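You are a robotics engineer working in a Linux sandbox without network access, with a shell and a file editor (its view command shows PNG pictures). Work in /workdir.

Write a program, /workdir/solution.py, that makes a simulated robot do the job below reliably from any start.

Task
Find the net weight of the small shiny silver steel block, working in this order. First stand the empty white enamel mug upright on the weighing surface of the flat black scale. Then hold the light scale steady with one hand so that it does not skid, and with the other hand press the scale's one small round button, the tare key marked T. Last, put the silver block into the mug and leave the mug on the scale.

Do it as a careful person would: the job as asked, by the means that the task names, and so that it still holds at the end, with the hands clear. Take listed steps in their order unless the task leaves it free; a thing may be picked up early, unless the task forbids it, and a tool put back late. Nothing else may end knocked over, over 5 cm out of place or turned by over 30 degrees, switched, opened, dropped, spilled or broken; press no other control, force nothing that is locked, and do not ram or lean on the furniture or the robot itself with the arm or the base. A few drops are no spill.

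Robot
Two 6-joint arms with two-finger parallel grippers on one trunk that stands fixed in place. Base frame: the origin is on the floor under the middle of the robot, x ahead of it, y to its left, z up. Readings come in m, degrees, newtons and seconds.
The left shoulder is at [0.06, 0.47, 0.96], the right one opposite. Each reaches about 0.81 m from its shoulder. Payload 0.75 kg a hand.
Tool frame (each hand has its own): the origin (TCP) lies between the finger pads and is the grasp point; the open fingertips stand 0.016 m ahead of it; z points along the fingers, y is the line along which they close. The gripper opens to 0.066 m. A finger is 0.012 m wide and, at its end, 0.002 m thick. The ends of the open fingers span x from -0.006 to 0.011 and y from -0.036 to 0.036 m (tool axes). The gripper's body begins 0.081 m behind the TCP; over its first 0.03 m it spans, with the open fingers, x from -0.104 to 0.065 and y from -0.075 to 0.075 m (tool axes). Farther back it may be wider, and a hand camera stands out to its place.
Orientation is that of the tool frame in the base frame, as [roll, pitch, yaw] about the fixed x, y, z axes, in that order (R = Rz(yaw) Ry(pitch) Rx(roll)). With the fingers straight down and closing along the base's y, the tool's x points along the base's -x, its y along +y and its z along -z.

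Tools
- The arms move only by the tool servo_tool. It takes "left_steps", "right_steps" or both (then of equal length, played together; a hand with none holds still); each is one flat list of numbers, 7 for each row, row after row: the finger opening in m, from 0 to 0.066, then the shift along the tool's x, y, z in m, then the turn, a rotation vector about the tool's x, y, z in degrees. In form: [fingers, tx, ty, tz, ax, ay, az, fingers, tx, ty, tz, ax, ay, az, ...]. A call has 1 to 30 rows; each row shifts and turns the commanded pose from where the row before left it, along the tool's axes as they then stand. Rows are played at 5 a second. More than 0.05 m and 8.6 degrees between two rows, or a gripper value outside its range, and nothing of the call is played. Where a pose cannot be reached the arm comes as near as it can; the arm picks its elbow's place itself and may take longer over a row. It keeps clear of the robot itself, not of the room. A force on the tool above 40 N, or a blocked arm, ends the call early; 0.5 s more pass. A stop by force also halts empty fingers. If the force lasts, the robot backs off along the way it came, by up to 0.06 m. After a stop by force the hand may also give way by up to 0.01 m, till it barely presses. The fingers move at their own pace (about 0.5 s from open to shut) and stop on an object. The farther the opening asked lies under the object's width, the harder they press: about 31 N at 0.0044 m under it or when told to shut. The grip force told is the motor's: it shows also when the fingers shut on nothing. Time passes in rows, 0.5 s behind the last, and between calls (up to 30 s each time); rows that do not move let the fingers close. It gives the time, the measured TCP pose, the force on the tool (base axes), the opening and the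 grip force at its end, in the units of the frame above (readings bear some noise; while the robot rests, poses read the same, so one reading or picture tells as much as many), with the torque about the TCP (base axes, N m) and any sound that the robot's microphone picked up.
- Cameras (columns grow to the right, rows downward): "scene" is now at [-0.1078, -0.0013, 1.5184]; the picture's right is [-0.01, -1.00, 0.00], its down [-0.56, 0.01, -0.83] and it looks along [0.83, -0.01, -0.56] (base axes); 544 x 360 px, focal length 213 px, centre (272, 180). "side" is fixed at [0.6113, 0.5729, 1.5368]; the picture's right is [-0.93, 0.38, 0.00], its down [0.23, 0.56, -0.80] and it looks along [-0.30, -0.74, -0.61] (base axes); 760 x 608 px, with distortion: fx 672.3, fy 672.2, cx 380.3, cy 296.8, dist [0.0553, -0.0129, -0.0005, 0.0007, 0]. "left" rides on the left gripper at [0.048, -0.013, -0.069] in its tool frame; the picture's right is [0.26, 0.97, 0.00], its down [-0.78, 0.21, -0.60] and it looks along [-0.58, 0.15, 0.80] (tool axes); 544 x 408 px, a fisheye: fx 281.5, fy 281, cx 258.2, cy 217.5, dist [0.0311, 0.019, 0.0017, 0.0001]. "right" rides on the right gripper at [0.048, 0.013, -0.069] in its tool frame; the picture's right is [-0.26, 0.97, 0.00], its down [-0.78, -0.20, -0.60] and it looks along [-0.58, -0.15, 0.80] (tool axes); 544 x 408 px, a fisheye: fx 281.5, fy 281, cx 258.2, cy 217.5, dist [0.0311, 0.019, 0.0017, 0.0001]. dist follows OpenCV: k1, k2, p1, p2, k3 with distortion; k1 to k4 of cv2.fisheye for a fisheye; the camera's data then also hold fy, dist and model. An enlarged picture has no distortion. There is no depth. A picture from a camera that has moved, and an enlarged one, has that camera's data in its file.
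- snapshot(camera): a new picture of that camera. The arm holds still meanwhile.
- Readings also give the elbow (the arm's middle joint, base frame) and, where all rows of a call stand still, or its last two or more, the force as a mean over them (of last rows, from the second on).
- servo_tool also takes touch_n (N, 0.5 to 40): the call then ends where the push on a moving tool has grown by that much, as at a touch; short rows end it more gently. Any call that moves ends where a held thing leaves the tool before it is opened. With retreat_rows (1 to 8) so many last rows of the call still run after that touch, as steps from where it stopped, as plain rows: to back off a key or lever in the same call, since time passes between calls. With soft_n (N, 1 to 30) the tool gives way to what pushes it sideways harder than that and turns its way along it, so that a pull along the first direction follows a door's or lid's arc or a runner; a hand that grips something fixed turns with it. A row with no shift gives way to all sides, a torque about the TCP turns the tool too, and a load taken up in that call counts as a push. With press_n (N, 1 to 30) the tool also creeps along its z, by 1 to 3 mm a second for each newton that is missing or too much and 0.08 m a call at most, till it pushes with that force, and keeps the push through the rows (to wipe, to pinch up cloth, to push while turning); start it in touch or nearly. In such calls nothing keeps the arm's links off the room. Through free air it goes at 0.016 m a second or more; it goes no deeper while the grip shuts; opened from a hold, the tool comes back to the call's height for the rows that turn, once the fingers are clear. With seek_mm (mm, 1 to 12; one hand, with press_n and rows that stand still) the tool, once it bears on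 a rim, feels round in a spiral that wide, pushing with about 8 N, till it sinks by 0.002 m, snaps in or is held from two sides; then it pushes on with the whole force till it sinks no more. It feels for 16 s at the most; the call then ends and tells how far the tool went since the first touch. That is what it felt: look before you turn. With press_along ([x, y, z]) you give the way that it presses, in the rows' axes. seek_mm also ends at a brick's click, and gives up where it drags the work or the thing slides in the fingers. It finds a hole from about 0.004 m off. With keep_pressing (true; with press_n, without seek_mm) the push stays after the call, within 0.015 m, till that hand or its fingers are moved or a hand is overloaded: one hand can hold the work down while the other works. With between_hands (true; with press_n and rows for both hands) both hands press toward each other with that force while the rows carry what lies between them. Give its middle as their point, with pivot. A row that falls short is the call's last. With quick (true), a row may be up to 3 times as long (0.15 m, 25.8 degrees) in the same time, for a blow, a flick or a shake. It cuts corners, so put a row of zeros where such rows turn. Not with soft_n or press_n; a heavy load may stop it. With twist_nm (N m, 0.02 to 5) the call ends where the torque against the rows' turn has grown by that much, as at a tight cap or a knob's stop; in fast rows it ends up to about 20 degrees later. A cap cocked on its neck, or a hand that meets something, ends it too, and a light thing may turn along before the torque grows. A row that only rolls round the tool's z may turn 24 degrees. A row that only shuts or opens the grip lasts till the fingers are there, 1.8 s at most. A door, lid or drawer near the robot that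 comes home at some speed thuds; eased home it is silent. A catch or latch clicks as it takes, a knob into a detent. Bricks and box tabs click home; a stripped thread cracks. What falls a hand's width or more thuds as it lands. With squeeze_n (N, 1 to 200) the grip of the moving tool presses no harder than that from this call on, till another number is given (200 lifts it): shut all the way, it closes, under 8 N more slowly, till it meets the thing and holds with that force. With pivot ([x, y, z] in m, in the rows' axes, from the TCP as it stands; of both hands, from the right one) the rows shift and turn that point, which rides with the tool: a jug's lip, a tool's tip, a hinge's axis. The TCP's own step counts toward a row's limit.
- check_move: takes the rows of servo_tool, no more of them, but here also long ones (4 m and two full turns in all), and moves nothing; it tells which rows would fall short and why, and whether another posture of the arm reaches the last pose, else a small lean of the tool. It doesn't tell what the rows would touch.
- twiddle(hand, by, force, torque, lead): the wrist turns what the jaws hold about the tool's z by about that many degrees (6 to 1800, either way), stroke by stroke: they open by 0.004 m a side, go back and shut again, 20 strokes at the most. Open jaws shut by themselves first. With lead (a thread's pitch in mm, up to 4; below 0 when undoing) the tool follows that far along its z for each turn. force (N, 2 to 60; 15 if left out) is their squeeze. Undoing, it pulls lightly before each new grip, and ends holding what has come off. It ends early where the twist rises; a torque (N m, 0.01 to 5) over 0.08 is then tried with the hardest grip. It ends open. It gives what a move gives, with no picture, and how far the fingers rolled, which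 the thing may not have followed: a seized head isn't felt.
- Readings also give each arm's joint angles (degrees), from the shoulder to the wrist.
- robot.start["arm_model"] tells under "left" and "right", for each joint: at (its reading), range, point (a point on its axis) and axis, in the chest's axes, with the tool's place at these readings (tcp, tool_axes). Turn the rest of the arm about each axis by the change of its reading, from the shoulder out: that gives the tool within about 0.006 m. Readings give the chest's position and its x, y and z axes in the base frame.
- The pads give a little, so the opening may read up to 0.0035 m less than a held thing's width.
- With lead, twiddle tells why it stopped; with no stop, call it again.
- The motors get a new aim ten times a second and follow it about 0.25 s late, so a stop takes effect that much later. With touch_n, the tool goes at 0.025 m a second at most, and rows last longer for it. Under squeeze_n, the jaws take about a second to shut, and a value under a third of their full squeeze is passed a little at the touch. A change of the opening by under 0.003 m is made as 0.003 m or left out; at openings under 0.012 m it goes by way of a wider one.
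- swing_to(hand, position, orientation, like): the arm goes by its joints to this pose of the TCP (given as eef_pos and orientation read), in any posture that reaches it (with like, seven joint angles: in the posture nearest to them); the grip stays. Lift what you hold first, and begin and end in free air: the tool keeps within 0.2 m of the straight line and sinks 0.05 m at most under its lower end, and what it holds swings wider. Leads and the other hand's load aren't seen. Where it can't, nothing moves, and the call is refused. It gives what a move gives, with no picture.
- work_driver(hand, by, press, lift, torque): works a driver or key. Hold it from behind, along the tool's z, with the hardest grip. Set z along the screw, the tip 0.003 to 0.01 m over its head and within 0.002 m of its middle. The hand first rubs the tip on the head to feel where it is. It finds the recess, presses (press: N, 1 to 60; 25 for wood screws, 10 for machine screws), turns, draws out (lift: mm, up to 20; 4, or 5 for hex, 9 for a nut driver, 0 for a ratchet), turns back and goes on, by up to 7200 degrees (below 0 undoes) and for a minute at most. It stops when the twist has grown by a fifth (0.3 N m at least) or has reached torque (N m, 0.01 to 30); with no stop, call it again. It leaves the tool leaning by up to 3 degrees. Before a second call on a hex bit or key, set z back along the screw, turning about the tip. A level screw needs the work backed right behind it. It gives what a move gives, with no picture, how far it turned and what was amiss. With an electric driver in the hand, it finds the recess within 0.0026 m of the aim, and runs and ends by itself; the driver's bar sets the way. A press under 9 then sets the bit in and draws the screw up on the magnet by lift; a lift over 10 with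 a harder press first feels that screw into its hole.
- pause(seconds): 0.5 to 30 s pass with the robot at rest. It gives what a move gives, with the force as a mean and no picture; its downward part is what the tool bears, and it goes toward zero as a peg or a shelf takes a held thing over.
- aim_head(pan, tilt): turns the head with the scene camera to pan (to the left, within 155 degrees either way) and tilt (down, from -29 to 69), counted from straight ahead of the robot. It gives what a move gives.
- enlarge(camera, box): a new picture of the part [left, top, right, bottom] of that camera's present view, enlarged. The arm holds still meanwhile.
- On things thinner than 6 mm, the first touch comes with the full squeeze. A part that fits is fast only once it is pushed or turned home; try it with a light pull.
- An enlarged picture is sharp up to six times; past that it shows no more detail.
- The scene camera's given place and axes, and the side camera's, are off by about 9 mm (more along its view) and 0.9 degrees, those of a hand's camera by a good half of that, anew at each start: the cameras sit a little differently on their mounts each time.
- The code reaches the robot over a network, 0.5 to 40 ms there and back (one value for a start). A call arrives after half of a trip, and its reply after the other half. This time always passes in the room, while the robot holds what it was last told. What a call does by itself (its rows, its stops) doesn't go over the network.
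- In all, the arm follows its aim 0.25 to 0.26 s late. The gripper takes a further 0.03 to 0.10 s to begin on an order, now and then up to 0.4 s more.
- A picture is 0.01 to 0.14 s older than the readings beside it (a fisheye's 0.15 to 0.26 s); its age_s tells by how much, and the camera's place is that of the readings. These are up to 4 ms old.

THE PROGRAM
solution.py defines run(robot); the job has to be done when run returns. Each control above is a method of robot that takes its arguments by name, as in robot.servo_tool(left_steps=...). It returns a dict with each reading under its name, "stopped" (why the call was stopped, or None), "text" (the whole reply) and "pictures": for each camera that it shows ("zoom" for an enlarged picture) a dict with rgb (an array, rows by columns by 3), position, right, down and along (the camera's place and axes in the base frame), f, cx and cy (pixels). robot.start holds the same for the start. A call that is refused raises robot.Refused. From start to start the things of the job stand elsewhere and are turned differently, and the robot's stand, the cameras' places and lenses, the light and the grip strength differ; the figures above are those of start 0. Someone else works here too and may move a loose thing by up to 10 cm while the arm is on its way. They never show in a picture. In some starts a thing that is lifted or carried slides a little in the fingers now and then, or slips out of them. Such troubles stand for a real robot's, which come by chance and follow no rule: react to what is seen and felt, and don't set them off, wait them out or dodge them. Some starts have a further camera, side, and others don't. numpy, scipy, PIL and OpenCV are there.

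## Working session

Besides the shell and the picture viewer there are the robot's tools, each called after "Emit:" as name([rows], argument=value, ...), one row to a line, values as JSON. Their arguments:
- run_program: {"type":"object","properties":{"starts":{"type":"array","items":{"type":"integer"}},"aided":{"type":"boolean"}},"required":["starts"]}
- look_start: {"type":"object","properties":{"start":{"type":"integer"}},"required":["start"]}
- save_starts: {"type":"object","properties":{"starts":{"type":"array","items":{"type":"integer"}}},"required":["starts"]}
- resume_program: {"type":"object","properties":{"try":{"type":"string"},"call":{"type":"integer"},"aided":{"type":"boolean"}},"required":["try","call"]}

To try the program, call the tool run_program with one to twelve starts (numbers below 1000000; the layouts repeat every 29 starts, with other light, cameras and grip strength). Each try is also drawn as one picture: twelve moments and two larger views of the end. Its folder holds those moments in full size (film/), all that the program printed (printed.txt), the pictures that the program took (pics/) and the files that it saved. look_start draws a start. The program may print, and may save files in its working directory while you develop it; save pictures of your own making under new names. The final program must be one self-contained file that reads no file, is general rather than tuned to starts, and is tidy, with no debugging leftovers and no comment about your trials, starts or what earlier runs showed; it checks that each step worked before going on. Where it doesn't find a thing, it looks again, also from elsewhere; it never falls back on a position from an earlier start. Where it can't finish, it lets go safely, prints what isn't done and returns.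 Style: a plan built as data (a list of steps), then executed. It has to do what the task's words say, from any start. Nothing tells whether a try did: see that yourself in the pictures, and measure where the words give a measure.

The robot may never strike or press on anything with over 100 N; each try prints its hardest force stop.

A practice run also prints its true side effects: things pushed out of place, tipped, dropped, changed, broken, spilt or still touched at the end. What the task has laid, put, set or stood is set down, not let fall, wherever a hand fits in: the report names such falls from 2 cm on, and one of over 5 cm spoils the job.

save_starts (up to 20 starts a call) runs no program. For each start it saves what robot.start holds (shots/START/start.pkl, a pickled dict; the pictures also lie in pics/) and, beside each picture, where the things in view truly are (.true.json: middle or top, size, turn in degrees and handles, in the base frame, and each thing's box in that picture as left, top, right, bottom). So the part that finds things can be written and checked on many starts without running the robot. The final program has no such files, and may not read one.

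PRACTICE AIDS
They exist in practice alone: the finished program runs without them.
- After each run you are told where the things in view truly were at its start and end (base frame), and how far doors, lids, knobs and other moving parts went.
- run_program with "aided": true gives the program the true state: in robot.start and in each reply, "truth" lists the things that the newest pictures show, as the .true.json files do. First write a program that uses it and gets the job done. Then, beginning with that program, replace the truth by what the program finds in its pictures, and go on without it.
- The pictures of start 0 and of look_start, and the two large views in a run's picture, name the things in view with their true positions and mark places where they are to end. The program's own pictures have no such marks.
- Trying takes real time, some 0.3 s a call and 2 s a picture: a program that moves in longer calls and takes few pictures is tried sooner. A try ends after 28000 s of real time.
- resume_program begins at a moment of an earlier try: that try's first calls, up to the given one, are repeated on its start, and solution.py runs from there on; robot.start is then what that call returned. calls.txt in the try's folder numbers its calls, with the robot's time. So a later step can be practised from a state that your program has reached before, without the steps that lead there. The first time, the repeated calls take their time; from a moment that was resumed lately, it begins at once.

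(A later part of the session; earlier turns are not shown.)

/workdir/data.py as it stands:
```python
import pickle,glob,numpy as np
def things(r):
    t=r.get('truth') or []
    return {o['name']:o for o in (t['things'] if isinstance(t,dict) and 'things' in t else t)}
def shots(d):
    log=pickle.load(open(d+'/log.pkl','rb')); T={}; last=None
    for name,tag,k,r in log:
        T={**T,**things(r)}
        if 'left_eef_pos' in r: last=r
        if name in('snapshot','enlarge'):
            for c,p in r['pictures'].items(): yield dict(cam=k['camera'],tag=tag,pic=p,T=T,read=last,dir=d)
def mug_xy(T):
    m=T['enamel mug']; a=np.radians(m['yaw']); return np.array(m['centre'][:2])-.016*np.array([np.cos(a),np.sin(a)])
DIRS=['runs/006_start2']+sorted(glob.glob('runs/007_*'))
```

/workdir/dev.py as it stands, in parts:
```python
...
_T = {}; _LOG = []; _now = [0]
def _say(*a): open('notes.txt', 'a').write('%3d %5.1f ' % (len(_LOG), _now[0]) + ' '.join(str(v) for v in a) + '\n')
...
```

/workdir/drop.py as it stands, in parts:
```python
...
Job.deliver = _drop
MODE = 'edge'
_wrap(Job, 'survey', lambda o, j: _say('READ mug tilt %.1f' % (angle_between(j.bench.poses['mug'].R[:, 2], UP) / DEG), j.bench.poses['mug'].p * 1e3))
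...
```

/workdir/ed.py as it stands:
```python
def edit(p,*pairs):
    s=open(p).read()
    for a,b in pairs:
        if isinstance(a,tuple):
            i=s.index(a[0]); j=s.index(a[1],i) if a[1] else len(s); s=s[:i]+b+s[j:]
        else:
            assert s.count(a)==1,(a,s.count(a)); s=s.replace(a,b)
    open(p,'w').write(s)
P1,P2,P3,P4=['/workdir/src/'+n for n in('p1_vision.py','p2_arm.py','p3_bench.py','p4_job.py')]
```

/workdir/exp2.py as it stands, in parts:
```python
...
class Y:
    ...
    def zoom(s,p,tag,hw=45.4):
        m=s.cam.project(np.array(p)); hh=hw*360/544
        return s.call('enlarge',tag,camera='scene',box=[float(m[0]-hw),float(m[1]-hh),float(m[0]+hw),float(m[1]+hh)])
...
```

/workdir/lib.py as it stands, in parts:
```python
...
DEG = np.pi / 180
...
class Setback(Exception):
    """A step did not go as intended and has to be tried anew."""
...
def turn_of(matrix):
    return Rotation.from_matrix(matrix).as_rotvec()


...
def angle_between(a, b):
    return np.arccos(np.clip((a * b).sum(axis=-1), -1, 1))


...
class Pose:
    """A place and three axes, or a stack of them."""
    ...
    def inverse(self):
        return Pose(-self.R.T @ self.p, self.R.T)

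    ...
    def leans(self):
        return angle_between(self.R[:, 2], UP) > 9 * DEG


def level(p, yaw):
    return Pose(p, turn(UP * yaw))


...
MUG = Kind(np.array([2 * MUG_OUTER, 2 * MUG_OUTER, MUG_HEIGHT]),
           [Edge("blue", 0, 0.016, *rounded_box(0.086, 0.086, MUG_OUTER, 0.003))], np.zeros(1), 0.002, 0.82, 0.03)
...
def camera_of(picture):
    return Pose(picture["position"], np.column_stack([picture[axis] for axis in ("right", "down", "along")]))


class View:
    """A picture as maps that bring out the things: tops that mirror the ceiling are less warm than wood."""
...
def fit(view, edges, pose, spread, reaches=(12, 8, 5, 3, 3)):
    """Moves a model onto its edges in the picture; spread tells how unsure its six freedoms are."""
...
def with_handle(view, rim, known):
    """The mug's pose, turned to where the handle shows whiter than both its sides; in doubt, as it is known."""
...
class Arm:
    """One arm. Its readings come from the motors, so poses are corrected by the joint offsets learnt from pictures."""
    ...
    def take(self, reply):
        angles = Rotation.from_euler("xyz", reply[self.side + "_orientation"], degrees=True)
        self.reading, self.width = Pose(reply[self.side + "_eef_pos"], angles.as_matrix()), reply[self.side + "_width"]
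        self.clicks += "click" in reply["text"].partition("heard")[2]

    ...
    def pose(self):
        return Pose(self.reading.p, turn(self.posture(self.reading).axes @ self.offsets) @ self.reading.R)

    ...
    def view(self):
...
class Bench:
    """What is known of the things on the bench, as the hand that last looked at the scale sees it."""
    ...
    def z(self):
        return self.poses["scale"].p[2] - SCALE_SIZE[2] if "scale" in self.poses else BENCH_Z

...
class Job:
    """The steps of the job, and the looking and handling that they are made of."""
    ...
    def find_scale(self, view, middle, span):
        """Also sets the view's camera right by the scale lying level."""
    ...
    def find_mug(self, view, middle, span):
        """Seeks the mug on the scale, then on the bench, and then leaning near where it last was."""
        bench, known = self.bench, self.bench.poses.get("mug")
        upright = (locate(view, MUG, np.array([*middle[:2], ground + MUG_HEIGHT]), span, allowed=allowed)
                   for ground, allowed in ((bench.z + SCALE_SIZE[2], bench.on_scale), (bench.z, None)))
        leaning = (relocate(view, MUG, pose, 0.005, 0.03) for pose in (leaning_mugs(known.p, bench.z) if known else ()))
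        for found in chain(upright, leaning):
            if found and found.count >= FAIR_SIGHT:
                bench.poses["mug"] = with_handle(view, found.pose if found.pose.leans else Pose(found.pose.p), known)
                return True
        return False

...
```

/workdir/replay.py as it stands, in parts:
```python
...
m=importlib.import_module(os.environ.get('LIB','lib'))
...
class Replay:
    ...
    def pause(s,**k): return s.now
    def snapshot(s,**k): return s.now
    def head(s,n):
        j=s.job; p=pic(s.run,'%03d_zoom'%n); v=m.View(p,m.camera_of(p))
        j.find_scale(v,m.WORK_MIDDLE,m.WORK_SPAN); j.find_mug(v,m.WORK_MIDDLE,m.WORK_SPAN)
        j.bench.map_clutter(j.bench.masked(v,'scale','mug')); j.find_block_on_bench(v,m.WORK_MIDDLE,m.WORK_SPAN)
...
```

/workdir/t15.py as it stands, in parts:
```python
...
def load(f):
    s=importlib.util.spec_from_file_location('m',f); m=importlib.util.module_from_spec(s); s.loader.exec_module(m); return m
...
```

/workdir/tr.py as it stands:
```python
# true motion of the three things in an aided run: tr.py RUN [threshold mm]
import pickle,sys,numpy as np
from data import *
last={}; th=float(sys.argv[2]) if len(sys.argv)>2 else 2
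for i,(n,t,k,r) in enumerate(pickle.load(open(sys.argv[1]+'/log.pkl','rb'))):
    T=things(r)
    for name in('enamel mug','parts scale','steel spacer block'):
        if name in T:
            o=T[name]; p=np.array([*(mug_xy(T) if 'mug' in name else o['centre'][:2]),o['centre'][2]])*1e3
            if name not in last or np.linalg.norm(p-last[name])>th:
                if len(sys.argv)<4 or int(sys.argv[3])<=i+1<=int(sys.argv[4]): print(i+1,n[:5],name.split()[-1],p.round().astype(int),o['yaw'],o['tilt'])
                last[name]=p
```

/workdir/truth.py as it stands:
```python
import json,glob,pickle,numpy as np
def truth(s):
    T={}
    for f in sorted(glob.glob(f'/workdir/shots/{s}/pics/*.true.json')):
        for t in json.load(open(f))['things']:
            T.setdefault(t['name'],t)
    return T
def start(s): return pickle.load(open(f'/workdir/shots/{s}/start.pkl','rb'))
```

```bash
cd /workdir && for d in runs/045_*; do echo == $d; grep -A40 DROP $d/notes.txt | grep -E "DROP|READ mug|plan pick|MEASURE . mug|grip . \(0,|SETBACK" | cut -c1-150 | head -9; python tr.py $d 3 | grep mug | tail -n 12 | awk '{printf "%s ", $0; if (NR%3==0) print ""}'; echo; done
```

```text
== runs/045_start1050
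 38  37.2 DROP 0.023 {'name': 'enamel mug', 'centre': [0.452, 0.111, 0.954], 'size': [0.118, 0.086, 0.08], 'yaw': 176.0, 'tilt': 13, 'foot_top_z': [0.
 38  37.2 SETBACK dev drop
 48  42.9 READ mug tilt 21.4 [498.1  80.7 983.7]
 63  57.7 READ mug tilt 22.3 [489.   79.3 993.2]
 74  69.8   MEASURE l mug ok scale [-0.1  0.  -3.8] 0.3 mug [ -1.8 -13.8  -7.1] 2.1 block [-7.4 -1.4 -2.8] -0.1
 74  69.8   plan pick mug 1.1 goal t29 grip t30
 80  77.2   MEASURE l mug ok scale [-0.1  0.  -3.8] 0.3 mug [ -0.5 -14.8  -3.2] 2.1 block [-7.4 -1.4 -2.8] -0.1
38 servo mug [468 110 954] 176.0 13 39 servo mug [465 104 949] -177.0 23 87 servo mug [467 104 980] -173.0 23 
88 servo mug [479 136 983] -176.0 18 89 servo mug [504 207 991] 178.0 9 90 servo mug [532 276 988] 173.0 3 
94 servo mug [525 278 981] 173.0 2 95 servo mug [527 277 975] 173.0 2 96 servo mug [528 277 969] 173.0 2 
97 servo mug [529 275 966] 173.0 2 98 servo mug [531 275 961] 173.0 2 100 servo mug [532 275 958] 173.0 0 

== runs/045_start1051
109 115.8 DROP 0.009 {'name': 'enamel mug', 'centre': [0.408, 0.074, 0.949], 'size': [0.118, 0.086, 0.08], 'yaw': 168.0, 'tilt': 20, 'foot_top_z': [0.
109 115.8 SETBACK dev drop
119 122.0 READ mug tilt 19.4 [410.6  51.7 977.2]
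130 133.0   MEASURE l mug ok scale [ 2.3 -0.1 -0. ] -0.2 mug [ -4.  -12.4  -2.3] 0.7 block [-2.4  0.9  1.1] 0.3
130 133.0   plan pick mug 0.9 goal t21 grip t21
136 141.7   MEASURE l mug ok scale [ 2.3 -0.1 -0. ] -0.2 mug [ -4.7 -12.   -3.6] 0.7 block [-2.4  0.9  1.1] 0.3
142 148.8    grip l (0,) w 0.0035 33.4 sag [  0.9   0.4 -21.4]
107 servo mug [419  92 988] -175.0 4 108 servo mug [418  92 985] -176.0 4 109 servo mug [424  71 949] 168.0 20 
143 servo mug [422  70 987] 167.0 19 144 servo mug [423 114 981] -166.0 13 145 servo mug [420 154 990] -139.0 6 
146 servo mug [416 185 989] -112.0 2 150 servo mug [414 185 976] -112.0 2 151 servo mug [415 184 972] -112.0 2 
152 servo mug [414 184 968] -112.0 2 153 servo mug [416 185 964] -112.0 2 154 servo mug [417 185 960] -112.0 2 

== runs/045_start1053
 74  79.6 DROP 0.011 {'name': 'enamel mug', 'centre': [0.47, 0.049, 0.955], 'size': [0.118, 0.086, 0.08], 'yaw': 113.0, 'tilt': 9, 'foot_top_z': [0.90
 74  79.6 SETBACK dev drop
 84  86.1 READ mug tilt 22.0 [457.3  27.7 991.2]
 95  97.1   MEASURE l mug ok scale [ 2.6  2.8 -3.9] -0.0 mug [-14.5   1.2  -4.7] -18.2 block [ 2.4  5.6 -2.8] 1.4
 95  97.1   plan pick mug 1.6 goal t37 grip t37
101 101.9   MEASURE l mug ok scale [ 3.4  0.8 -3.2] 0.1 mug [-15.4  -1.   -4.8] 1.3 block [ 3.2  3.7 -2.1] 1.4
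109 111.2    grip l (0,) w 0.006 27.2 sag [-0.6 -0.5 -5.8]
74 servo mug [476  34 955] 113.0 9 75 servo mug [466  37 948] 116.0 24 109 servo mug [467  32 948] 121.0 24 
110 servo mug [466  33 978] 122.0 23 111 servo mug [508  61 986] 141.0 15 112 servo mug [571  98 985] 167.0 4 
116 servo mug [563  98 968] 167.0 3 117 servo mug [568  97 966] 166.0 5 118 servo mug [570  96 963] 166.0 5 
120 servo mug [570  96 959] 166.0 4 122 servo mug [574  96 958] 168.0 0 281 servo mug [576  98 958] 167.0 0 

== runs/045_start1055
 78  83.5 DROP 0.034 {'name': 'enamel mug', 'centre': [0.407, -0.027, 0.94], 'size': [0.118, 0.086, 0.08], 'yaw': 132.0, 'tilt': 0, 'foot_top_z': [0.9
 78  83.5 SETBACK dev drop
 87  90.3 READ mug tilt 0.0 [414.7 -32.2 980.8]
 98 106.8   MEASURE l mug ok scale [-1.5 -7.2  1.5] -0.4 mug [-4.1 -5.7 -0.9] 0.0 block [-1.6 -7.4  2.9] -1.2
 98 106.8   plan pick mug 1.6 goal t37 grip t37
104 111.1   MEASURE l mug ok scale [-1.5 -7.2  1.5] -0.4 mug [-5.4 -5.6 -1.3] 0.0 block [-1.6 -7.4  2.9] -1.2
110 118.2    grip l (0,) w 0.0048 32.5 sag [-1.5  3.1 -9. ]
74 servo mug [347 -82 974] 139.0 3 75 servo mug [372 -65 983] 137.0 3 76 servo mug [423 -20 987] 131.0 3 
78 servo mug [418 -39 940] 132.0 0 110 servo mug [421 -45 941] 125.0 1 111 servo mug [417 -45 975] 126.0 3 
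112 servo mug [472   7 988] 119.0 2 113 servo mug [527  63 988] 113.0 3 117 servo mug [523  69 969] 113.0 3 
118 servo mug [526  64 965] 113.0 3 119 servo mug [526  61 960] 113.0 3 264 servo mug [525  63 958] 115.0 0 

== runs/045_start1057
 37  41.5 DROP 0.026 {'name': 'enamel mug', 'centre': [0.373, -0.039, 0.94], 'size': [0.118, 0.086, 0.08], 'yaw': -177.0, 'tilt': 0, 'foot_top_z': [0.
 37  41.5 SETBACK dev drop
 48  47.5 READ mug tilt 0.0 [368.2 -27.2 979.8]
 59  61.1   MEASURE l mug ok scale [  2.4 -12.4   2.4] -2.1 mug [-2.1 -5.7  2.3] -0.0 block [439.2 423.   27.8] 79.5
 59  61.1   plan pick mug 1.1 goal t30 grip t30
 65  65.2   MEASURE l mug ok scale [ 1.8 -4.9  4.2] -2.1 mug [-6.8 -4.6  2.3] -3.0 block [438.6 430.4  29.6] 79.5
 72  72.7    grip l (0,) w 0.004 20.1 sag [-0.6  2.3 -7.3]
73 servo mug [393 -39 974] -169.0 2 74 servo mug [373  28 990] -165.0 3 75 servo mug [357  96 991] -159.0 3 
79 servo mug [351 100 984] -159.0 3 80 servo mug [351  99 974] -159.0 3 81 servo mug [355  99 968] -159.0 3 
82 servo mug [355  99 964] -159.0 3 83 servo mug [356  96 959] -159.0 3 94 servo mug [412  98 958] -159.0 0 
149 servo mug [409 102 963] -166.0 9 150 servo mug [345  94 963] -172.0 8 154 servo mug [344  91 959] -173.0 3 

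== runs/045_start1059
 75  85.0 DROP 0.021 {'name': 'enamel mug', 'centre': [0.457, -0.044, 0.94], 'size': [0.118, 0.086, 0.08], 'yaw': 20.0, 'tilt': 0, 'foot_top_z': [0.9,
 75  85.0 SETBACK dev drop
 84  91.5 READ mug tilt 0.0 [443.3 -38.4 979.8]
 95 106.3   MEASURE l mug ok scale [ 0.   9.1 -0.9] 1.9 mug [ 6.9  6.4 -3.1] -2.0 block [-0.5 11.7 -0.3] 0.3
 95 106.3   plan pick mug 1.9 goal t37 grip t37
101 111.2   MEASURE l mug ok scale [ 0.   9.1 -0.9] 1.9 mug [ 4.1  4.6 -0.7] -5.0 block [-0.5 11.7 -0.3] 0.3
107 118.3    grip l (0,) w 0.0057 28.0 sag [ 0.1  1.6 -8.5]
75 servo mug [442 -49 940] 20.0 0 107 servo mug [443 -54 940] 15.0 1 108 servo mug [441 -54 973] 14.0 3 
109 servo mug [453 -20 976] 11.0 3 110 servo mug [476  53 984] 6.0 3 111 servo mug [501 125 980] 2.0 3 
112 servo mug [525 196 982] -1.0 3 116 servo mug [526 204 977] -1.0 3 117 servo mug [525 202 969] -1.0 3 
118 servo mug [526 201 964] -1.0 3 119 servo mug [525 200 959] -1.0 3 121 servo mug [527 197 959] -1.0 3 
```

```bash
cd /workdir && sed -i "s/^MODE = 'edge'/MODE = 'block'/" drop.py && ./mk dev drop.py
```

```text
1639 lib.py
```

Emit:
run_program(starts=[1055,1051,1057,1059,1054], aided=true)

```text
start 1055: the program ran to its end; ended at 377 s after 259 calls; force stops 0; side effects: none; picture: runs/046_start1055/film.png
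truly, at the start (base frame, m): enamel mug middle [0.441, -0.176, 0.94], turned 83.0 degrees; parts scale pan top [0.527, 0.071, 0.918], turned -113.0 degrees; parts scale middle [0.51, 0.078, 0.909], turned -113.0 degrees; hydraulic shop press middle [-2.18, -0.57, 0.765], turned 90.0 degrees; parts scale tare button middle [0.409, 0.06, 0.919], slid to -0.0 (shut 0.0, open 0.002); steel spacer block middle [0.314, 0.027, 0.907], turned 153.0 degrees; dial gauge plunger middle [0.55, -0.39, 1.054], slid to -0.0 (shut 0.0, open 0.03); finishing rag middle [0.533, 0.264, 0.902], its own corners [[0.613, 0.228, 0.901], [0.609, 0.228, 0.903], [0.46, 0.231, 0.901], [0.457, 0.234, 0.901]], 55% lying open; powder coated bracket middle [0.34, 0.45, 0.917], turned 100.0 degrees; tinned lug on a board middle [0.4, -0.47, 0.911], turned -90.0 degrees
truly, at the end (base frame, m): enamel mug middle [0.53, 0.049, 0.958], turned 115.0 degrees; parts scale pan top [0.537, 0.043, 0.918], turned -112.0 degrees; parts scale middle [0.52, 0.049, 0.909], turned -112.0 degrees; hydraulic shop press middle [-2.18, -0.57, 0.765], turned 90.0 degrees; parts scale tare button middle [0.42, 0.03, 0.919], slid to -0.0 (shut 0.0, open 0.002); steel spacer block middle [0.534, 0.038, 0.929], turned 139.0 degrees; powder coated bracket middle [0.34, 0.45, 0.917], turned 100.0 degrees; tinned lug on a board middle [0.4, -0.47, 0.911], turned -90.0 degrees; gummed carburetor middle [0.42, 0.55, 0.926], turned 105.0 degrees; dial gauge plunger middle [0.55, -0.39, 1.054], slid to -0.0 (shut 0.0, open 0.03); wire splice with sleeve middle [0.4, -0.65, 0.907], turned 100.0 degrees; solder spool middle [0.5, -0.503, 0.914], turned -90.0 degrees; dial gauge stand middle [0.563, -0.39, 0.995], turned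 -90.0 degrees; finishing rag middle [0.533, 0.264, 0.902], its own corners [[0.613, 0.228, 0.901], [0.609, 0.228, 0.903], [0.46, 0.231, 0.901], [0.457, 0.234, 0.901]], 55% lying open; rusty coat hook middle [0.4, 0.8, 0.919], turned 110.0 degrees
truly, parts that move: parts scale tare button slides from 0 (shut) to 2 (open) mm: -0 at the start, -0 to 0.9 on the way, -0 at the end; dial gauge plunger slides from 0 (shut) to 30 (open) mm: -0 at the start, -0 to -0 on the way, -0 at the end; paint shaker switch turns from 0 (shut) to 50 (open) degrees: -0 at the start, -0 to -0 on the way, -0 at the end; paint shaker cradle turns from -40 (shut) to 40 (open) degrees: -40 at the start, -40 to -40 on the way, -40 at the end; tape drawer slides from 0 (shut) to 328 (open) mm: 0 at the start, 0 to 0 on the way, 0 at the end; screwdriver drawer slides from 0 (shut) to 328 (open) mm: -0 at the start, -0 to -0 on the way, -0 at the end; soldering station dial turns from 0 (shut) to 200 (open) degrees: 0 at the start, 0 to 0 on the way, 0 at the end; ultrasonic cleaner switch turns from 0 (shut) to 50 (open) degrees: -0 at the start, -0 to -0 on the way, -0 at the end
Trying to stand the mug on the scale: dev drop
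Trying to stand the mug on the scale: the scale has been moved
Done; the display shows a net weight of 140 g.

start 1051: the program ran to its end; ended at 304 s after 218 calls; force stops 0; side effects: none; picture: runs/046_start1051/film.png
truly, at the start (base frame, m): enamel mug middle [0.434, -0.121, 0.94], turned 57.0 degrees; parts scale pan top [0.428, 0.19, 0.918], turned 76.0 degrees; parts scale middle [0.445, 0.186, 0.909], turned 76.0 degrees; parts scale tare button middle [0.542, 0.219, 0.919], slid to -0.0 (shut 0.0, open 0.002); steel spacer block middle [0.368, 0.021, 0.907], turned -51.0 degrees; wire splice with sleeve middle [0.4, -0.55, 0.907], turned 100.0 degrees; tinned lug on a board middle [0.4, -0.37, 0.911], turned -90.0 degrees; dial gauge plunger middle [0.55, -0.29, 1.054], slid to -0.0 (shut 0.0, open 0.03); solder spool middle [0.5, -0.403, 0.914], turned -90.0 degrees; dial gauge stand middle [0.563, -0.29, 0.995], turned -90.0 degrees; finishing rag middle [0.533, 0.364, 0.902], its own corners [[0.613, 0.328, 0.901], [0.609, 0.328, 0.903], [0.46, 0.331, 0.901], [0.457, 0.334, 0.901]], 55% lying open; tapper crank middle [0.46, -0.869, 1.151], turned to 0.0 degrees (shut 0.0, open 4320.0); paint shaker switch middle [0.654, 0.11, 0.929], turned to -0.0 degrees (shut 0.0, open 50.0)
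truly, at the end (base frame, m): enamel mug middle [0.407, 0.203, 0.958], turned 93.0 degrees; parts scale pan top [0.428, 0.19, 0.918], turned 76.0 degrees; parts scale middle [0.445, 0.186, 0.909], turned 76.0 degrees; parts scale tare button middle [0.542, 0.219, 0.919], slid to -0.0 (shut 0.0, open 0.002); steel spacer block middle [0.407, 0.187, 0.929], turned 2.0 degrees; powder coated bracket middle [0.34, 0.55, 0.917], turned 100.0 degrees; wire splice with sleeve middle [0.4, -0.55, 0.907], turned 100.0 degrees; tinned lug on a board middle [0.4, -0.37, 0.911], turned -90.0 degrees; gummed carburetor middle [0.42, 0.65, 0.926], turned 105.0 degrees; solder spool middle [0.5, -0.403, 0.914], turned -90.0 degrees; dial gauge plunger middle [0.55, -0.29, 1.054], slid to -0.0 (shut 0.0, open 0.03); finishing rag middle [0.533, 0.364, 0.902], its own corners [[0.613, 0.328, 0.901], [0.609, 0.328, 0.903], [0.46, 0.331, 0.901], [0.457, 0.334, 0.901]], 55% lying open; dial gauge stand middle [0.563, -0.29, 0.995], turned -90.0 degrees
truly, parts that move: parts scale tare button slides from 0 (shut) to 2 (open) mm: -0 at the start, -0 to 1.3 on the way, -0 at the end; dial gauge plunger slides from 0 (shut) to 30 (open) mm: -0 at the start, -0 to -0 on the way, -0 at the end; tapper crank turns from 0 (shut) to 4320 (open) degrees: 0 at the start, 0 to 0 on the way, 0 at the end; paint shaker switch turns from 0 (shut) to 50 (open) degrees: -0 at the start, -0 to -0 on the way, -0 at the end; tape drawer slides from 0 (shut) to 328 (open) mm: 0 at the start, 0 to 0 on the way, 0 at the end; screwdriver drawer slides from 0 (shut) to 328 (open) mm: -0 at the start, -0 to -0 on the way, -0 at the end; paint shaker cradle turns from -40 (shut) to 40 (open) degrees: -40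 at the start, -40 to -40 on the way, -40 at the end; soldering station dial turns from 0 (shut) to 200 (open) degrees: 0 at the start, 0 to 0 on the way, 0 at the end
Trying to stand the mug on the scale: dev drop
Done; the display shows a net weight of 140 g.

start 1057: the program ran to its end; ended at 270 s after 193 calls; force stops 0; side effects: none; picture: runs/046_start1057/film.png
truly, at the start (base frame, m): enamel mug middle [0.43, -0.133, 0.94], turned -178.0 degrees; parts scale pan top [0.359, 0.103, 0.918], turned 90.0 degrees; parts scale middle [0.377, 0.103, 0.909], turned 90.0 degrees; parts scale tare button middle [0.463, 0.158, 0.919], slid to -0.0 (shut 0.0, open 0.002); steel spacer block middle [0.314, -0.052, 0.907], turned 19.0 degrees; finishing rag middle [0.533, 0.264, 0.902], its own corners [[0.613, 0.228, 0.901], [0.609, 0.228, 0.903], [0.46, 0.231, 0.901], [0.457, 0.234, 0.901]], 55% lying open; dial gauge plunger middle [0.55, -0.39, 1.054], slid to -0.0 (shut 0.0, open 0.03); powder coated bracket middle [0.34, 0.45, 0.917], turned 100.0 degrees
truly, at the end (base frame, m): enamel mug middle [0.352, 0.089, 0.958], turned -123.0 degrees; parts scale pan top [0.359, 0.103, 0.918], turned 90.0 degrees; parts scale middle [0.377, 0.103, 0.909], turned 90.0 degrees; hydraulic shop press middle [-2.18, -0.57, 0.765], turned 90.0 degrees; parts scale tare button middle [0.463, 0.159, 0.919], slid to -0.0 (shut 0.0, open 0.002); steel spacer block middle [0.354, 0.114, 0.929], turned 30.0 degrees; powder coated bracket middle [0.34, 0.45, 0.917], turned 100.0 degrees; tinned lug on a board middle [0.4, -0.47, 0.911], turned -90.0 degrees; gummed carburetor middle [0.42, 0.55, 0.926], turned 105.0 degrees; dial gauge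 plunger middle [0.55, -0.39, 1.054], slid to -0.0 (shut 0.0, open 0.03); wire splice with sleeve middle [0.4, -0.65, 0.907], turned 100.0 degrees; solder spool middle [0.5, -0.503, 0.914], turned -90.0 degrees; dial gauge stand middle [0.563, -0.39, 0.995], turned -90.0 degrees; finishing rag middle [0.533, 0.264, 0.902], its own corners [[0.613, 0.228, 0.901], [0.609, 0.228, 0.903], [0.46, 0.231, 0.901], [0.457, 0.234, 0.901]], 55% lying open; rusty coat hook middle [0.4, 0.8, 0.919], turned 110.0 degrees
truly, parts that move: parts scale tare button slides from 0 (shut) to 2 (open) mm: -0 at the start, -0 to 0.8 on the way, -0 at the end; dial gauge plunger slides from 0 (shut) to 30 (open) mm: -0 at the start, -0 to -0 on the way, -0 at the end; paint shaker switch turns from 0 (shut) to 50 (open) degrees: -0 at the start, -0 to -0 on the way, -0 at the end; tape drawer slides from 0 (shut) to 328 (open) mm: 0 at the start, 0 to 0 on the way, 0 at the end; screwdriver drawer slides from 0 (shut) to 328 (open) mm: -0 at the start, -0 to -0 on the way, -0 at the end; soldering station dial turns from 0 (shut) to 200 (open) degrees: 0 at the start, 0 to 0 on the way, 0 at the end; paint shaker cradle turns from -40 (shut) to 40 (open) degrees: -40 at the start, -40 to -40 on the way, -40 at the end; ultrasonic cleaner switch turns from 0 (shut) to 50 (open) degrees: -0 at the start, -0 to -0 on the way, -0 at the end
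Trying to stand the mug on the scale: dev drop
Done; the display shows a net weight of 140 g.

start 1059: the program ran to its end; ended at 358 s after 259 calls; force stops 0; side effects: none; picture: runs/046_start1059/film.png
truly, at the start (base frame, m): enamel mug middle [0.51, -0.097, 0.94], turned 64.0 degrees; parts scale pan top [0.531, 0.194, 0.918], turned -56.0 degrees; parts scale middle [0.516, 0.184, 0.909], turned -56.0 degrees; parts scale tare button middle [0.476, 0.09, 0.919], slid to -0.0 (shut 0.0, open 0.002); steel spacer block middle [0.474, 0.013, 0.907], turned 140.0 degrees; tinned lug on a board middle [0.5, -0.37, 0.911], turned -90.0 degrees; dial gauge plunger middle [0.65, -0.29, 1.054], slid to -0.0 (shut 0.0, open 0.03)
truly, at the end (base frame, m): enamel mug middle [0.54, 0.201, 0.958], turned 37.0 degrees; parts scale pan top [0.531, 0.194, 0.918], turned -56.0 degrees; parts scale middle [0.516, 0.184, 0.909], turned -56.0 degrees; parts scale tare button middle [0.476, 0.09, 0.919], slid to -0.0 (shut 0.0, open 0.002); steel spacer block middle [0.536, 0.186, 0.929], turned 140.0 degrees; powder coated bracket middle [0.44, 0.55, 0.917], turned 100.0 degrees; wire splice with sleeve middle [0.5, -0.55, 0.907], turned 100.0 degrees; tinned lug on a board middle [0.5, -0.37, 0.911], turned -90.0 degrees; gummed carburetor middle [0.52, 0.65, 0.926], turned 105.0 degrees; solder spool middle [0.6, -0.403, 0.914], turned -90.0 degrees
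truly, parts that move: parts scale tare button slides from 0 (shut) to 2 (open) mm: -0 at the start, -0 to 1.8 on the way, -0 at the end; dial gauge plunger slides from 0 (shut) to 30 (open) mm: -0 at the start, -0 to -0 on the way, -0 at the end; paint shaker switch turns from 0 (shut) to 50 (open) degrees: -0 at the start, -0 to -0 on the way, -0 at the end; screwdriver drawer slides from 0 (shut) to 328 (open) mm: 0 at the start, 0 to 0 on the way, 0 at the end; soldering station dial turns from 0 (shut) to 200 (open) degrees: 0 at the start, 0 to 0 on the way, 0 at the end; tape drawer slides from 0 (shut) to 328 (open) mm: 0 at the start, 0 to 0 on the way, 0 at the end; ultrasonic cleaner switch turns from 0 (shut) to 50 (open) degrees: -0 at the start, -0 to -0 on the way, -0 at the end; paint shaker cradle turns from -40 (shut) to 40 (open) degrees: -40 at the start, -40 to -40 on the way, -40 at the end
Trying to stand the mug on the scale: dev drop
Trying to stand the mug on the scale: the mug is not well in the fingers
Trying to stand the mug on the scale: the mug is not well in the fingers
Done; the display shows a net weight of 140 g.

start 1054: the program ran to its end; ended at 260 s after 186 calls; force stops 0; side effects: none; picture: runs/046_start1054/film.png
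truly, at the start (base frame, m): enamel mug middle [0.429, -0.018, 0.94], turned -54.0 degrees; parts scale pan top [0.524, 0.265, 0.918], turned -105.0 degrees; parts scale middle [0.507, 0.27, 0.909], turned -105.0 degrees; hydraulic shop press middle [-2.18, -0.37, 0.765], turned 90.0 degrees; parts scale tare button middle [0.41, 0.239, 0.919], slid to -0.0 (shut 0.0, open 0.002); steel spacer block middle [0.327, 0.115, 0.907], turned 71.0 degrees; wire splice with sleeve middle [0.4, -0.45, 0.907], turned 100.0 degrees; tapper spindle middle [0.46, -0.71, 1.06], slid to 0.0 (shut 0.0, open 0.012); tinned lug on a board middle [0.4, -0.27, 0.911], turned -90.0 degrees; solder spool middle [0.5, -0.303, 0.914], turned -90.0 degrees; dial gauge plunger middle [0.55, -0.19, 1.054], slid to -0.0 (shut 0.0, open 0.03); finishing rag middle [0.533, 0.464, 0.902], its own corners [[0.613, 0.428, 0.901], [0.609, 0.428, 0.903], [0.46, 0.431, 0.901], [0.457, 0.434, 0.901]], 55% lying open; powder coated bracket middle [0.34, 0.65, 0.917], turned 100.0 degrees; marker drawer middle [0.476, -0.548, 0.765], slid to 0.0 (shut 0.0, open 0.328); dial gauge stand middle [0.563, -0.19, 0.995], turned -90.0 degrees; paint shaker switch middle [0.654, 0.21, 0.929], turned to -0.0 degrees (shut 0.0, open 50.0)
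truly, at the end (base frame, m): enamel mug middle [0.527, 0.231, 0.958], turned -59.0 degrees; parts scale pan top [0.519, 0.24, 0.918], turned -105.0 degrees; parts scale middle [0.501, 0.244, 0.909], turned -105.0 degrees; hydraulic shop press middle [-2.18, -0.37, 0.765], turned 90.0 degrees; parts scale tare button middle [0.404, 0.214, 0.919], slid to -0.0 (shut 0.0, open 0.002); steel spacer block middle [0.519, 0.242, 0.929], turned 150.0 degrees; wire splice with sleeve middle [0.4, -0.45, 0.907], turned 100.0 degrees; powder coated bracket middle [0.34, 0.65, 0.917], turned 100.0 degrees; tapper spindle middle [0.46, -0.71, 1.06], slid to 0.0 (shut 0.0, open 0.012); tinned lug on a board middle [0.4, -0.27, 0.911], turned -90.0 degrees; finishing rag middle [0.533, 0.464, 0.902], its own corners [[0.613, 0.428, 0.901], [0.609, 0.428, 0.903], [0.46, 0.431, 0.901], [0.457, 0.434, 0.901]], 55% lying open; gummed carburetor middle [0.42, 0.75, 0.926], turned 105.0 degrees; solder spool middle [0.5, -0.303, 0.914], turned -90.0 degrees; dial gauge plunger middle [0.55, -0.19, 1.054], slid to -0.0 (shut 0.0, open 0.03)
truly, parts that move: parts scale tare button slides from 0 (shut) to 2 (open) mm: -0 at the start, -0 to 1 on the way, -0 at the end; tapper spindle slides from 0 (shut) to 12 (open) mm: 0 at the start, 0 to 0 on the way, 0 at the end; dial gauge plunger slides from 0 (shut) to 30 (open) mm: -0 at the start, -0 to -0 on the way, -0 at the end; marker drawer slides from 0 (shut) to 328 (open) mm: 0 at the start, 0 to 0 on the way, 0 at the end; paint shaker switch turns from 0 (shut) to 50 (open) degrees: -0 at the start, -0 to -0 on the way, -0 at the end; paint shaker cradle turns from -40 (shut) to 40 (open) degrees: -40 at the start, -40 to -40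 on the way, -40 at the end; tape drawer slides from 0 (shut) to 328 (open) mm: 0 at the start, 0 to 0 on the way, 0 at the end; ultrasonic cleaner switch turns from 0 (shut) to 50 (open) degrees: -0 at the start, -0 to -0 on the way, -0 at the end
Trying to stand the mug on the scale: dev drop
Done; the display shows a net weight of 140 g.
```

```bash
cd /workdir && for d in runs/046_*; do echo == $d; grep -A50 DROP $d/notes.txt | grep -E "DROP|READ mug|SETBACK" | cut -c1-150 | head -5; done; d=runs/046_start1059; n=$(grep DROP $d/notes.txt | awk '{print $1}'); ./nv $d $n $((n+135)) | grep -vE "locate|lean|nudge r|READ place" | cut -c1-170 | grep -vE "nudge" ; python tr.py $d 3 | grep mug | awk '{printf "%s ", $0; if (NR%3==0) print ""}'
```

```text
== runs/046_start1051
 76  84.1 DROP 0.025 {'name': 'enamel mug', 'centre': [0.315, 0.034, 0.948], 'size': [0.118, 0.086, 0.08], 'yaw': 77.0, 'tilt': 16, 'foot_top_z': [0.8
 76  84.1 SETBACK dev drop
 88  90.7 READ mug tilt 13.1 [284.9  13.8 983.3]
== runs/046_start1054
 76  74.1 DROP 0.033 {'name': 'enamel mug', 'centre': [0.36, 0.067, 0.949], 'size': [0.118, 0.086, 0.08], 'yaw': -81.0, 'tilt': 12, 'foot_top_z': [0.8
 76  74.1 SETBACK dev drop
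 88  80.3 READ mug tilt 17.0 [385.5  91.  981.7]
== runs/046_start1055
 79  85.2 DROP 0.017 {'name': 'enamel mug', 'centre': [0.344, -0.013, 0.95], 'size': [0.118, 0.086, 0.08], 'yaw': 120.0, 'tilt': 13, 'foot_top_z': [0.
 79  85.2 SETBACK dev drop
 90  92.2 READ mug tilt 10.8 [358.6 -29.  979.5]
119 125.4 SETBACK the scale has been moved
== runs/046_start1057
 37  42.7 DROP 0.014 {'name': 'enamel mug', 'centre': [0.358, -0.037, 0.95], 'size': [0.118, 0.086, 0.08], 'yaw': -177.0, 'tilt': 13, 'foot_top_z': [0
 37  42.7 SETBACK dev drop
 49  48.5 READ mug tilt 13.6 [364.6 -24.  981.7]
== runs/046_start1059
 81  92.0 DROP 0.021 {'name': 'enamel mug', 'centre': [0.446, 0.044, 0.95], 'size': [0.118, 0.086, 0.08], 'yaw': 29.0, 'tilt': 18, 'foot_top_z': [0.89
 81  92.0 SETBACK dev drop
 95  98.5 READ mug tilt 11.8 [416.6  53.8 993.2]
119 129.1 SETBACK the mug is not well in the fingers
 81 92.0 grip l (0.0285,) w 0.0286 0.0 sag [ 0.5 -1.8 -27.8]
 81 92.0 DROP 0.021 {'name': 'enamel mug', 'centre': [0.446, 0.044, 0.95], 'size': [0.118, 0.086, 0.08], 'yaw': 29.0, 'tilt': 18, 'foot_top_z': [0.893
 81 92.0 SETBACK dev drop
 95 98.5 SURVEY scale [1.1 8.9 0. ] 0.1 mug [-15.4 17.5 3.2] -2.8 end 5.3
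 95 98.5 READ mug tilt 11.8 [416.6 53.8 993.2]
 97 106.0 travel l[t20 r-121 s0.534] [ 493.9 225.8 1047.2] sag [ 3.5 1.2 -20.8] rot [0. 0.9 0.1]
100 107.1 MEASURE l scale ok scale [-0. 3.7 -1. ] 0.8 mug [-16.5 12.3 2.3] -2.8
102 110.6 travel l[t20 r-145 s0.547] [ 393.1 77.2 1071.7] sag [-0.9 2.6 -7.8] rot [ 0. -0. 0.3]
106 111.6 MEASURE l mug ok scale [-0. 3.7 -1. ] 0.8 mug [-5.6 13.1 -5.2] -2.8
106 111.6 plan pick mug 0.4 goal t12 grip t12
108 119.6 travel l[t23 r25 s0.521] [ 385.5 43. 1021.3] sag [ 1.6 -0.9 -24. ] rot [ 0.2 0. -0.3]
112 120.6 MEASURE l mug ok scale [-0. 3.7 -1. ] 0.8 mug [-5.7 14.2 -3.8] -2.8
113 122.3 grip l (0.044,) w 0.044 0.1 sag [ 1.4 -0.9 -24. ]
118 127.9 grip l (0,) w 0.0052 27.5 sag [ 0.5 2.8 -6.3]
119 129.1 SETBACK the mug is not well in the fingers
126 136.1 grip l (0.0271,) w 0.0272 0.1 sag [-1.5 -0.5 -3.1]
135 142.4 SURVEY scale [1. 9. 0.] 0.1 mug [-1.3 16.6 -7.7] -11.0 block [ 139.8 -371.5 0.4] -33.8 end 7.8
135 142.4 READ mug tilt 0.0 [419.7 48.8 980.3]
137 149.3 travel l[t20 r-121 s0.534] [ 493.8 225.9 1047.2] sag [ 3.4 1.3 -18.7] rot [0.4 0.6 0.2]
140 150.3 MEASURE l scale ok scale [-0.4 3.9 -1. ] 0.6 mug [-2.7 11.5 -8.7] -11.0 block [ 138.4 -376.6 -0.6] -33.8
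142 154.1 travel l[t20 r-123 s0.562] [ 407. 78.3 1058.7] sag [ 3.6 -0.3 -18.6] rot [0.3 0.4 0. ]
146 155.2 MEASURE l mug ok scale [0.8 6.4 2.4] 0.4 mug [-2.4 9.9 -4.2] -11.0 block [ 139.6 -374.1 2.7] -33.8
146 155.2 plan pick mug 0.5 goal t21 grip t21
148 162.8 travel l[t21 r26 s0.531] [ 378.8 36.3 1022.1] sag [ 3.9 -1.1 -24.1] rot [ 0.2 0. -0.1]
152 163.8 MEASURE l mug ok scale [0.8 6.4 2.4] 0.4 mug [-4. 12.4 -1.5] -44.0 block [ 139.6 -374.1 2.7] -33.8
153 165.5 grip l (0.044,) w 0.044 0.1 sag [ 3.4 -1.2 -24.5]
159 172.0 grip l (0,) w 0.0062 28.3 sag [-0.9 1. -5.7]
160 173.3 SETBACK the mug is not well in the fingers
168 181.1 grip l (0.0268,) w 0.0267 0.0 sag [-0.6 -1.2 -2.6]
179 187.6 SURVEY scale [1.8 9.3 0. ] 0.1 mug [ 0.6 11. -0.2] -3.0 end 11.3
179 187.6 READ mug tilt 0.0 [412.6 34.3 979.8]
181 195.3 travel l[t20 r-121 s0.534] [ 494.6 226.4 1047.2] sag [ 3.6 1. -21.2] rot [0.2 0.8 0.1]
184 196.3 MEASURE l scale ok scale [-0.6 3.8 -1.1] 0.5 mug [-1.8 5.5 -1.3] -3.0
186 199.7 travel l[t20 r-147 s0.548] [ 387.8 57.6 1058.1] sag [ 3.1 -0.8 -23.7] rot [0.9 0.6 0. ]
190 200.7 MEASURE l mug ok scale [-0.6 3.8 -1.1] 0.5 mug [ 2.3 5.5 -0.5] -3.0
190 200.7 plan pick mug 0.6 goal t21 grip t21
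192 208.7 travel l[t22 r30 s0.535] [ 374.2 25.7 1017.8] sag [ 1.7 -1.2 -24.9] rot [ 0.6 0.5 -0.5]
196 209.7 MEASURE l mug ok scale [-0.6 3.8 -1.1] 0.5 mug [ 3.3 5.6 -0. ] 0.0
197 211.3 grip l (0.044,) w 0.0438 0.1 sag [ 1.3 -0.7 -25.1]
202 216.7 grip l (0,) w 0.0048 28.4 sag [ 1.1 1.9 -2.8]
216 229.8 grip l (0.0281,) w 0.0281 0.0 sag [-0.1 0.6 -4.4]
1 swing mug [ 503 -111  940] 64.0 0 36 servo mug [ 500 -108  941] 64.0 1 37 servo mug [ 501 -108  984] 64.0 1 
38 servo mug [435 -78 992] 38.0 2 42 servo mug [431 -82 971] 38.0 1 43 servo mug [433 -80 962] 39.0 1 
44 servo mug [433 -79 957] 39.0 1 45 servo mug [433 -79 953] 38.0 1 46 servo mug [434 -80 949] 38.0 1 
47 servo mug [435 -80 946] 38.0 1 49 servo mug [434 -76 940] 37.0 0 76 servo mug [434 -83 941] 29.0 2 
77 servo mug [432 -81 980] 30.0 3 78 servo mug [436 -46 971] 29.0 3 79 servo mug [442  24 985] 28.0 3 
81 servo mug [432  36 950] 29.0 18 119 servo mug [427  36 968] 28.0 12 120 servo mug [424  39 951] 28.0 12 
121 servo mug [426  36 951] 28.0 14 126 servo mug [421  30 949] 29.0 14 160 servo mug [414  30 970] 28.0 11 
161 servo mug [411  35 960] 28.0 11 162 servo mug [413  34 953] 27.0 12 163 servo mug [413  33 947] 27.0 11 
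164 servo mug [413  32 944] 28.0 11 166 servo mug [414  29 944] 27.0 9 168 servo mug [412  23 940] 21.0 0 
203 servo mug [410  22 975] 20.0 4 204 servo mug [433  55 978] 23.0 4 205 servo mug [480 123 984] 31.0 3 
206 servo mug [528 191 982] 39.0 3 210 servo mug [526 194 965] 39.0 4 212 servo mug [526 192 960] 38.0 3 
216 servo mug [528 190 958] 38.0 0 
```

```bash
cd /workdir && cat > t33.py <<'E'
import sys,glob,time,pickle,numpy as np,lib as m
np.set_printoptions(precision=1,suppress=True,linewidth=170)
def tilt(P): return m.angle_between(P.R[:,2],m.UP)/m.DEG
T=[]
for run in sorted(glob.glob('runs/04[356]_*')):
    L=pickle.load(open(run+'/log.pkl','rb')); known=None
    for i,(n,_,k,r) in enumerate(L):
        if n!='enlarge': continue
        p=r['pictures']['zoom']
        if p['f']>800 or L[i+1][1]!='scale' or L[i+2][1]!='mug': continue
        t=r.get('truth'); t={o['name']:o for o in (t['things'] if isinstance(t,dict) else t)}.get('enamel mug')
        if not t: continue
        j=m.Job.__new__(m.Job); j.bench=b=m.Bench(); v=m.View(p,m.camera_of(p))
        if not j.find_scale(v,m.WORK_MIDDLE,m.WORK_SPAN): continue
        b.poses['mug']=m.level(t['centre'],0)
        F=[]
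        _w=m.with_handle
        bf=m.best_fit
        def g(*a):
            f=bf(*a); F.append(f); return f
        m.best_fit=g; ok=j.find_mug(v,m.WORK_MIDDLE,m.WORK_SPAN); m.best_fit=bf
        if not ok: print(run,i,'none',t.get('tilt')); continue
        f=F[-1]; f2=m.fit(v,m.MUG.edges,f.pose,[.02,.02,.005,.15,.15,.02],(4,3,3))
        if t.get('tilt',0)>3: print(run,i,'true',t['tilt'],'fit %.1f (%d) %.2f'%(tilt(f.pose),len(F),f.share),f.pose.p*1e3,'refit %.1f %.2f'%(tilt(f2.pose),f2.share),f2.pose.p*1e3)
        else: T.append((tilt(f.pose),tilt(f2.pose)))
print(len(T),np.percentile(T,[50,90,100],axis=0))
E
OMP_NUM_THREADS=1 timeout 560 python t33.py
```

```text
runs/045_start1050 42 true 23 fit 19.6 (5) 0.88 [497.   80.5 984.5] refit 22.2 0.97 [492.4  80.  989.4]
runs/045_start1050 57 true 23 fit 19.6 (5) 0.86 [497.5  80.4 984.4] refit 22.4 1.00 [492.3  79.8 989.9]
runs/045_start1051 113 true 20 fit 19.4 (3) 0.97 [404.   50.9 983.6] refit 19.7 0.95 [410.3  51.6 977.6]
runs/045_start1053 78 true 24 fit 22.0 (3) 1.00 [456.4  27.7 991.9] refit 25.4 0.99 [461.2  28.  987.4]
runs/046_start1051 80 true 16 fit 14.5 (3) 0.97 [287.2  13.7 979.7] refit 16.9 0.98 [291.4  14.4 974.4]
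runs/046_start1054 80 true 17 fit 17.5 (4) 0.98 [382.1  90.4 985.1] refit 17.7 0.98 [387.3  91.2 979.8]
runs/046_start1055 83 true 13 fit 10.8 (2) 1.00 [358.6 -29.  979.5] refit 13.2 1.00 [357.7 -28.8 980.4]
runs/046_start1057 41 true 13 fit 13.5 (3) 1.00 [364.1 -24.  982.4] refit 14.3 1.00 [370.1 -24.2 975.8]
runs/046_start1059 85 true 18 fit 9.4 (4) 0.83 [415.5  52.8 993.5] refit 16.1 0.99 [426.8  55.1 982.6]
runs/046_start1059 130 true 14 fit 7.3 (2) 0.98 [419.7  48.8 980.3] refit 13.5 0.98 [424.6  49.5 975.5]
80 [[1.  1.6]
 [1.4 2.6]
 [2.  3.3]]
```

```bash
cd /workdir && python - <<'E'
from ed import *
edit(P1,("UP) > 9 * DEG","UP) > 8 * DEG"))
edit(P4,
('''                bench.poses["mug"] = with_handle(view, found.pose if found.pose.leans else Pose(found.pose.p), known)
''','''                free = fit(view, MUG.edges, found.pose, [0.02, 0.02, 0.005, 0.15, 0.15, 0.02], (4, 3, 3)).pose
                bench.poses["mug"] = with_handle(view, free if free.leans else Pose(found.pose.p), known)
'''))
E
./mk dev drop.py; awk 'length>120' lib.py; python - <<'E'
import glob,numpy as np,lib as m
from replay import Replay
np.set_printoptions(precision=1,suppress=True,linewidth=170)
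# hand pictures with a level mug in view: does the search take it for leaning?
import os
T=[]
for run in sorted(glob.glob('runs/044_*')):
    if '1055' in run: continue
    R=Replay(run); z=sorted(glob.glob(run+'/pics/*zoom.png')); R.head(int(os.path.basename(z[0])[:3])); j=R.job; M=j.bench.poses['mug']
    for f in sorted(glob.glob(run+'/pics/*_left.png')+glob.glob(run+'/pics/*_right.png'))[2:5]:
        arm=R.arm(os.path.basename(f)[:-4]); v=arm.view(); j.bench.poses.pop('mug',None)
        if j.find_mug(v,M.p*[1,1,0]+[0,0,.9],(.16,.16)): T.append(m.angle_between(j.bench.poses['mug'].R[:,2],m.UP)/m.DEG)
print(np.array(T))
E
```

```text
1640 lib.py
[0. 0. 0. 0. 0. 0. 0. 0. 0. 0. 0. 0. 0. 0. 0. 0. 0. 0.]
```

```bash
cd /workdir && cat > drop2.py <<'E'


# dev: let the block fall on its way, several times
_drops = []; _armed = []
_ci = Job.close_in
def _close_in(j, arm, name, *a, **k):
    if j.load and j.load.name == 'block' and name == 'mug' and len(_drops) < 4:
        _armed.append(j)
    return _ci(j, arm, name, *a, **k)
Job.close_in = _close_in
_play = Arm.play
def _pl(a, commands, **o):
    if not _armed: return _play(a, commands, **o)
    j = _armed.pop(); rng = np.random.default_rng(int(abs(a.aim.p[0]) * 1e6)); k = int(rng.integers(2, min(len(commands), 26) + 1)); rows = []
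    batch = commands[:k + 1]; batch += batch[-1:] * 2
    for i, (before, c) in enumerate(zip([a.aim, *batch], batch)):
        s = before.inverse() * c; rows += [0 if i < k else .06, *s.p, *turn_of(s.R) / DEG]
    a.take(a.robot.servo_tool(**{a.side + '_steps': [float(v) for v in rows]})); a.aim, a.opening = batch[-1], .06
    j.load = None; _drops.append(k); a.take(a.robot.pause(seconds=1)); a.robot.snapshot(camera='scene')
    o = _T.get('steel spacer block'); _say('DROP row %d/%d' % (k, len(commands)), a.pose.p * 1e3, o and (o['centre'], o.get('tilt')), 'mug', _T['enamel mug']['centre'], _T['enamel mug'].get('tilt'))
    raise Setback('dev drop')
Arm.play = _pl
E
./mk dev drop2.py
```

```text
1640 lib.py
```

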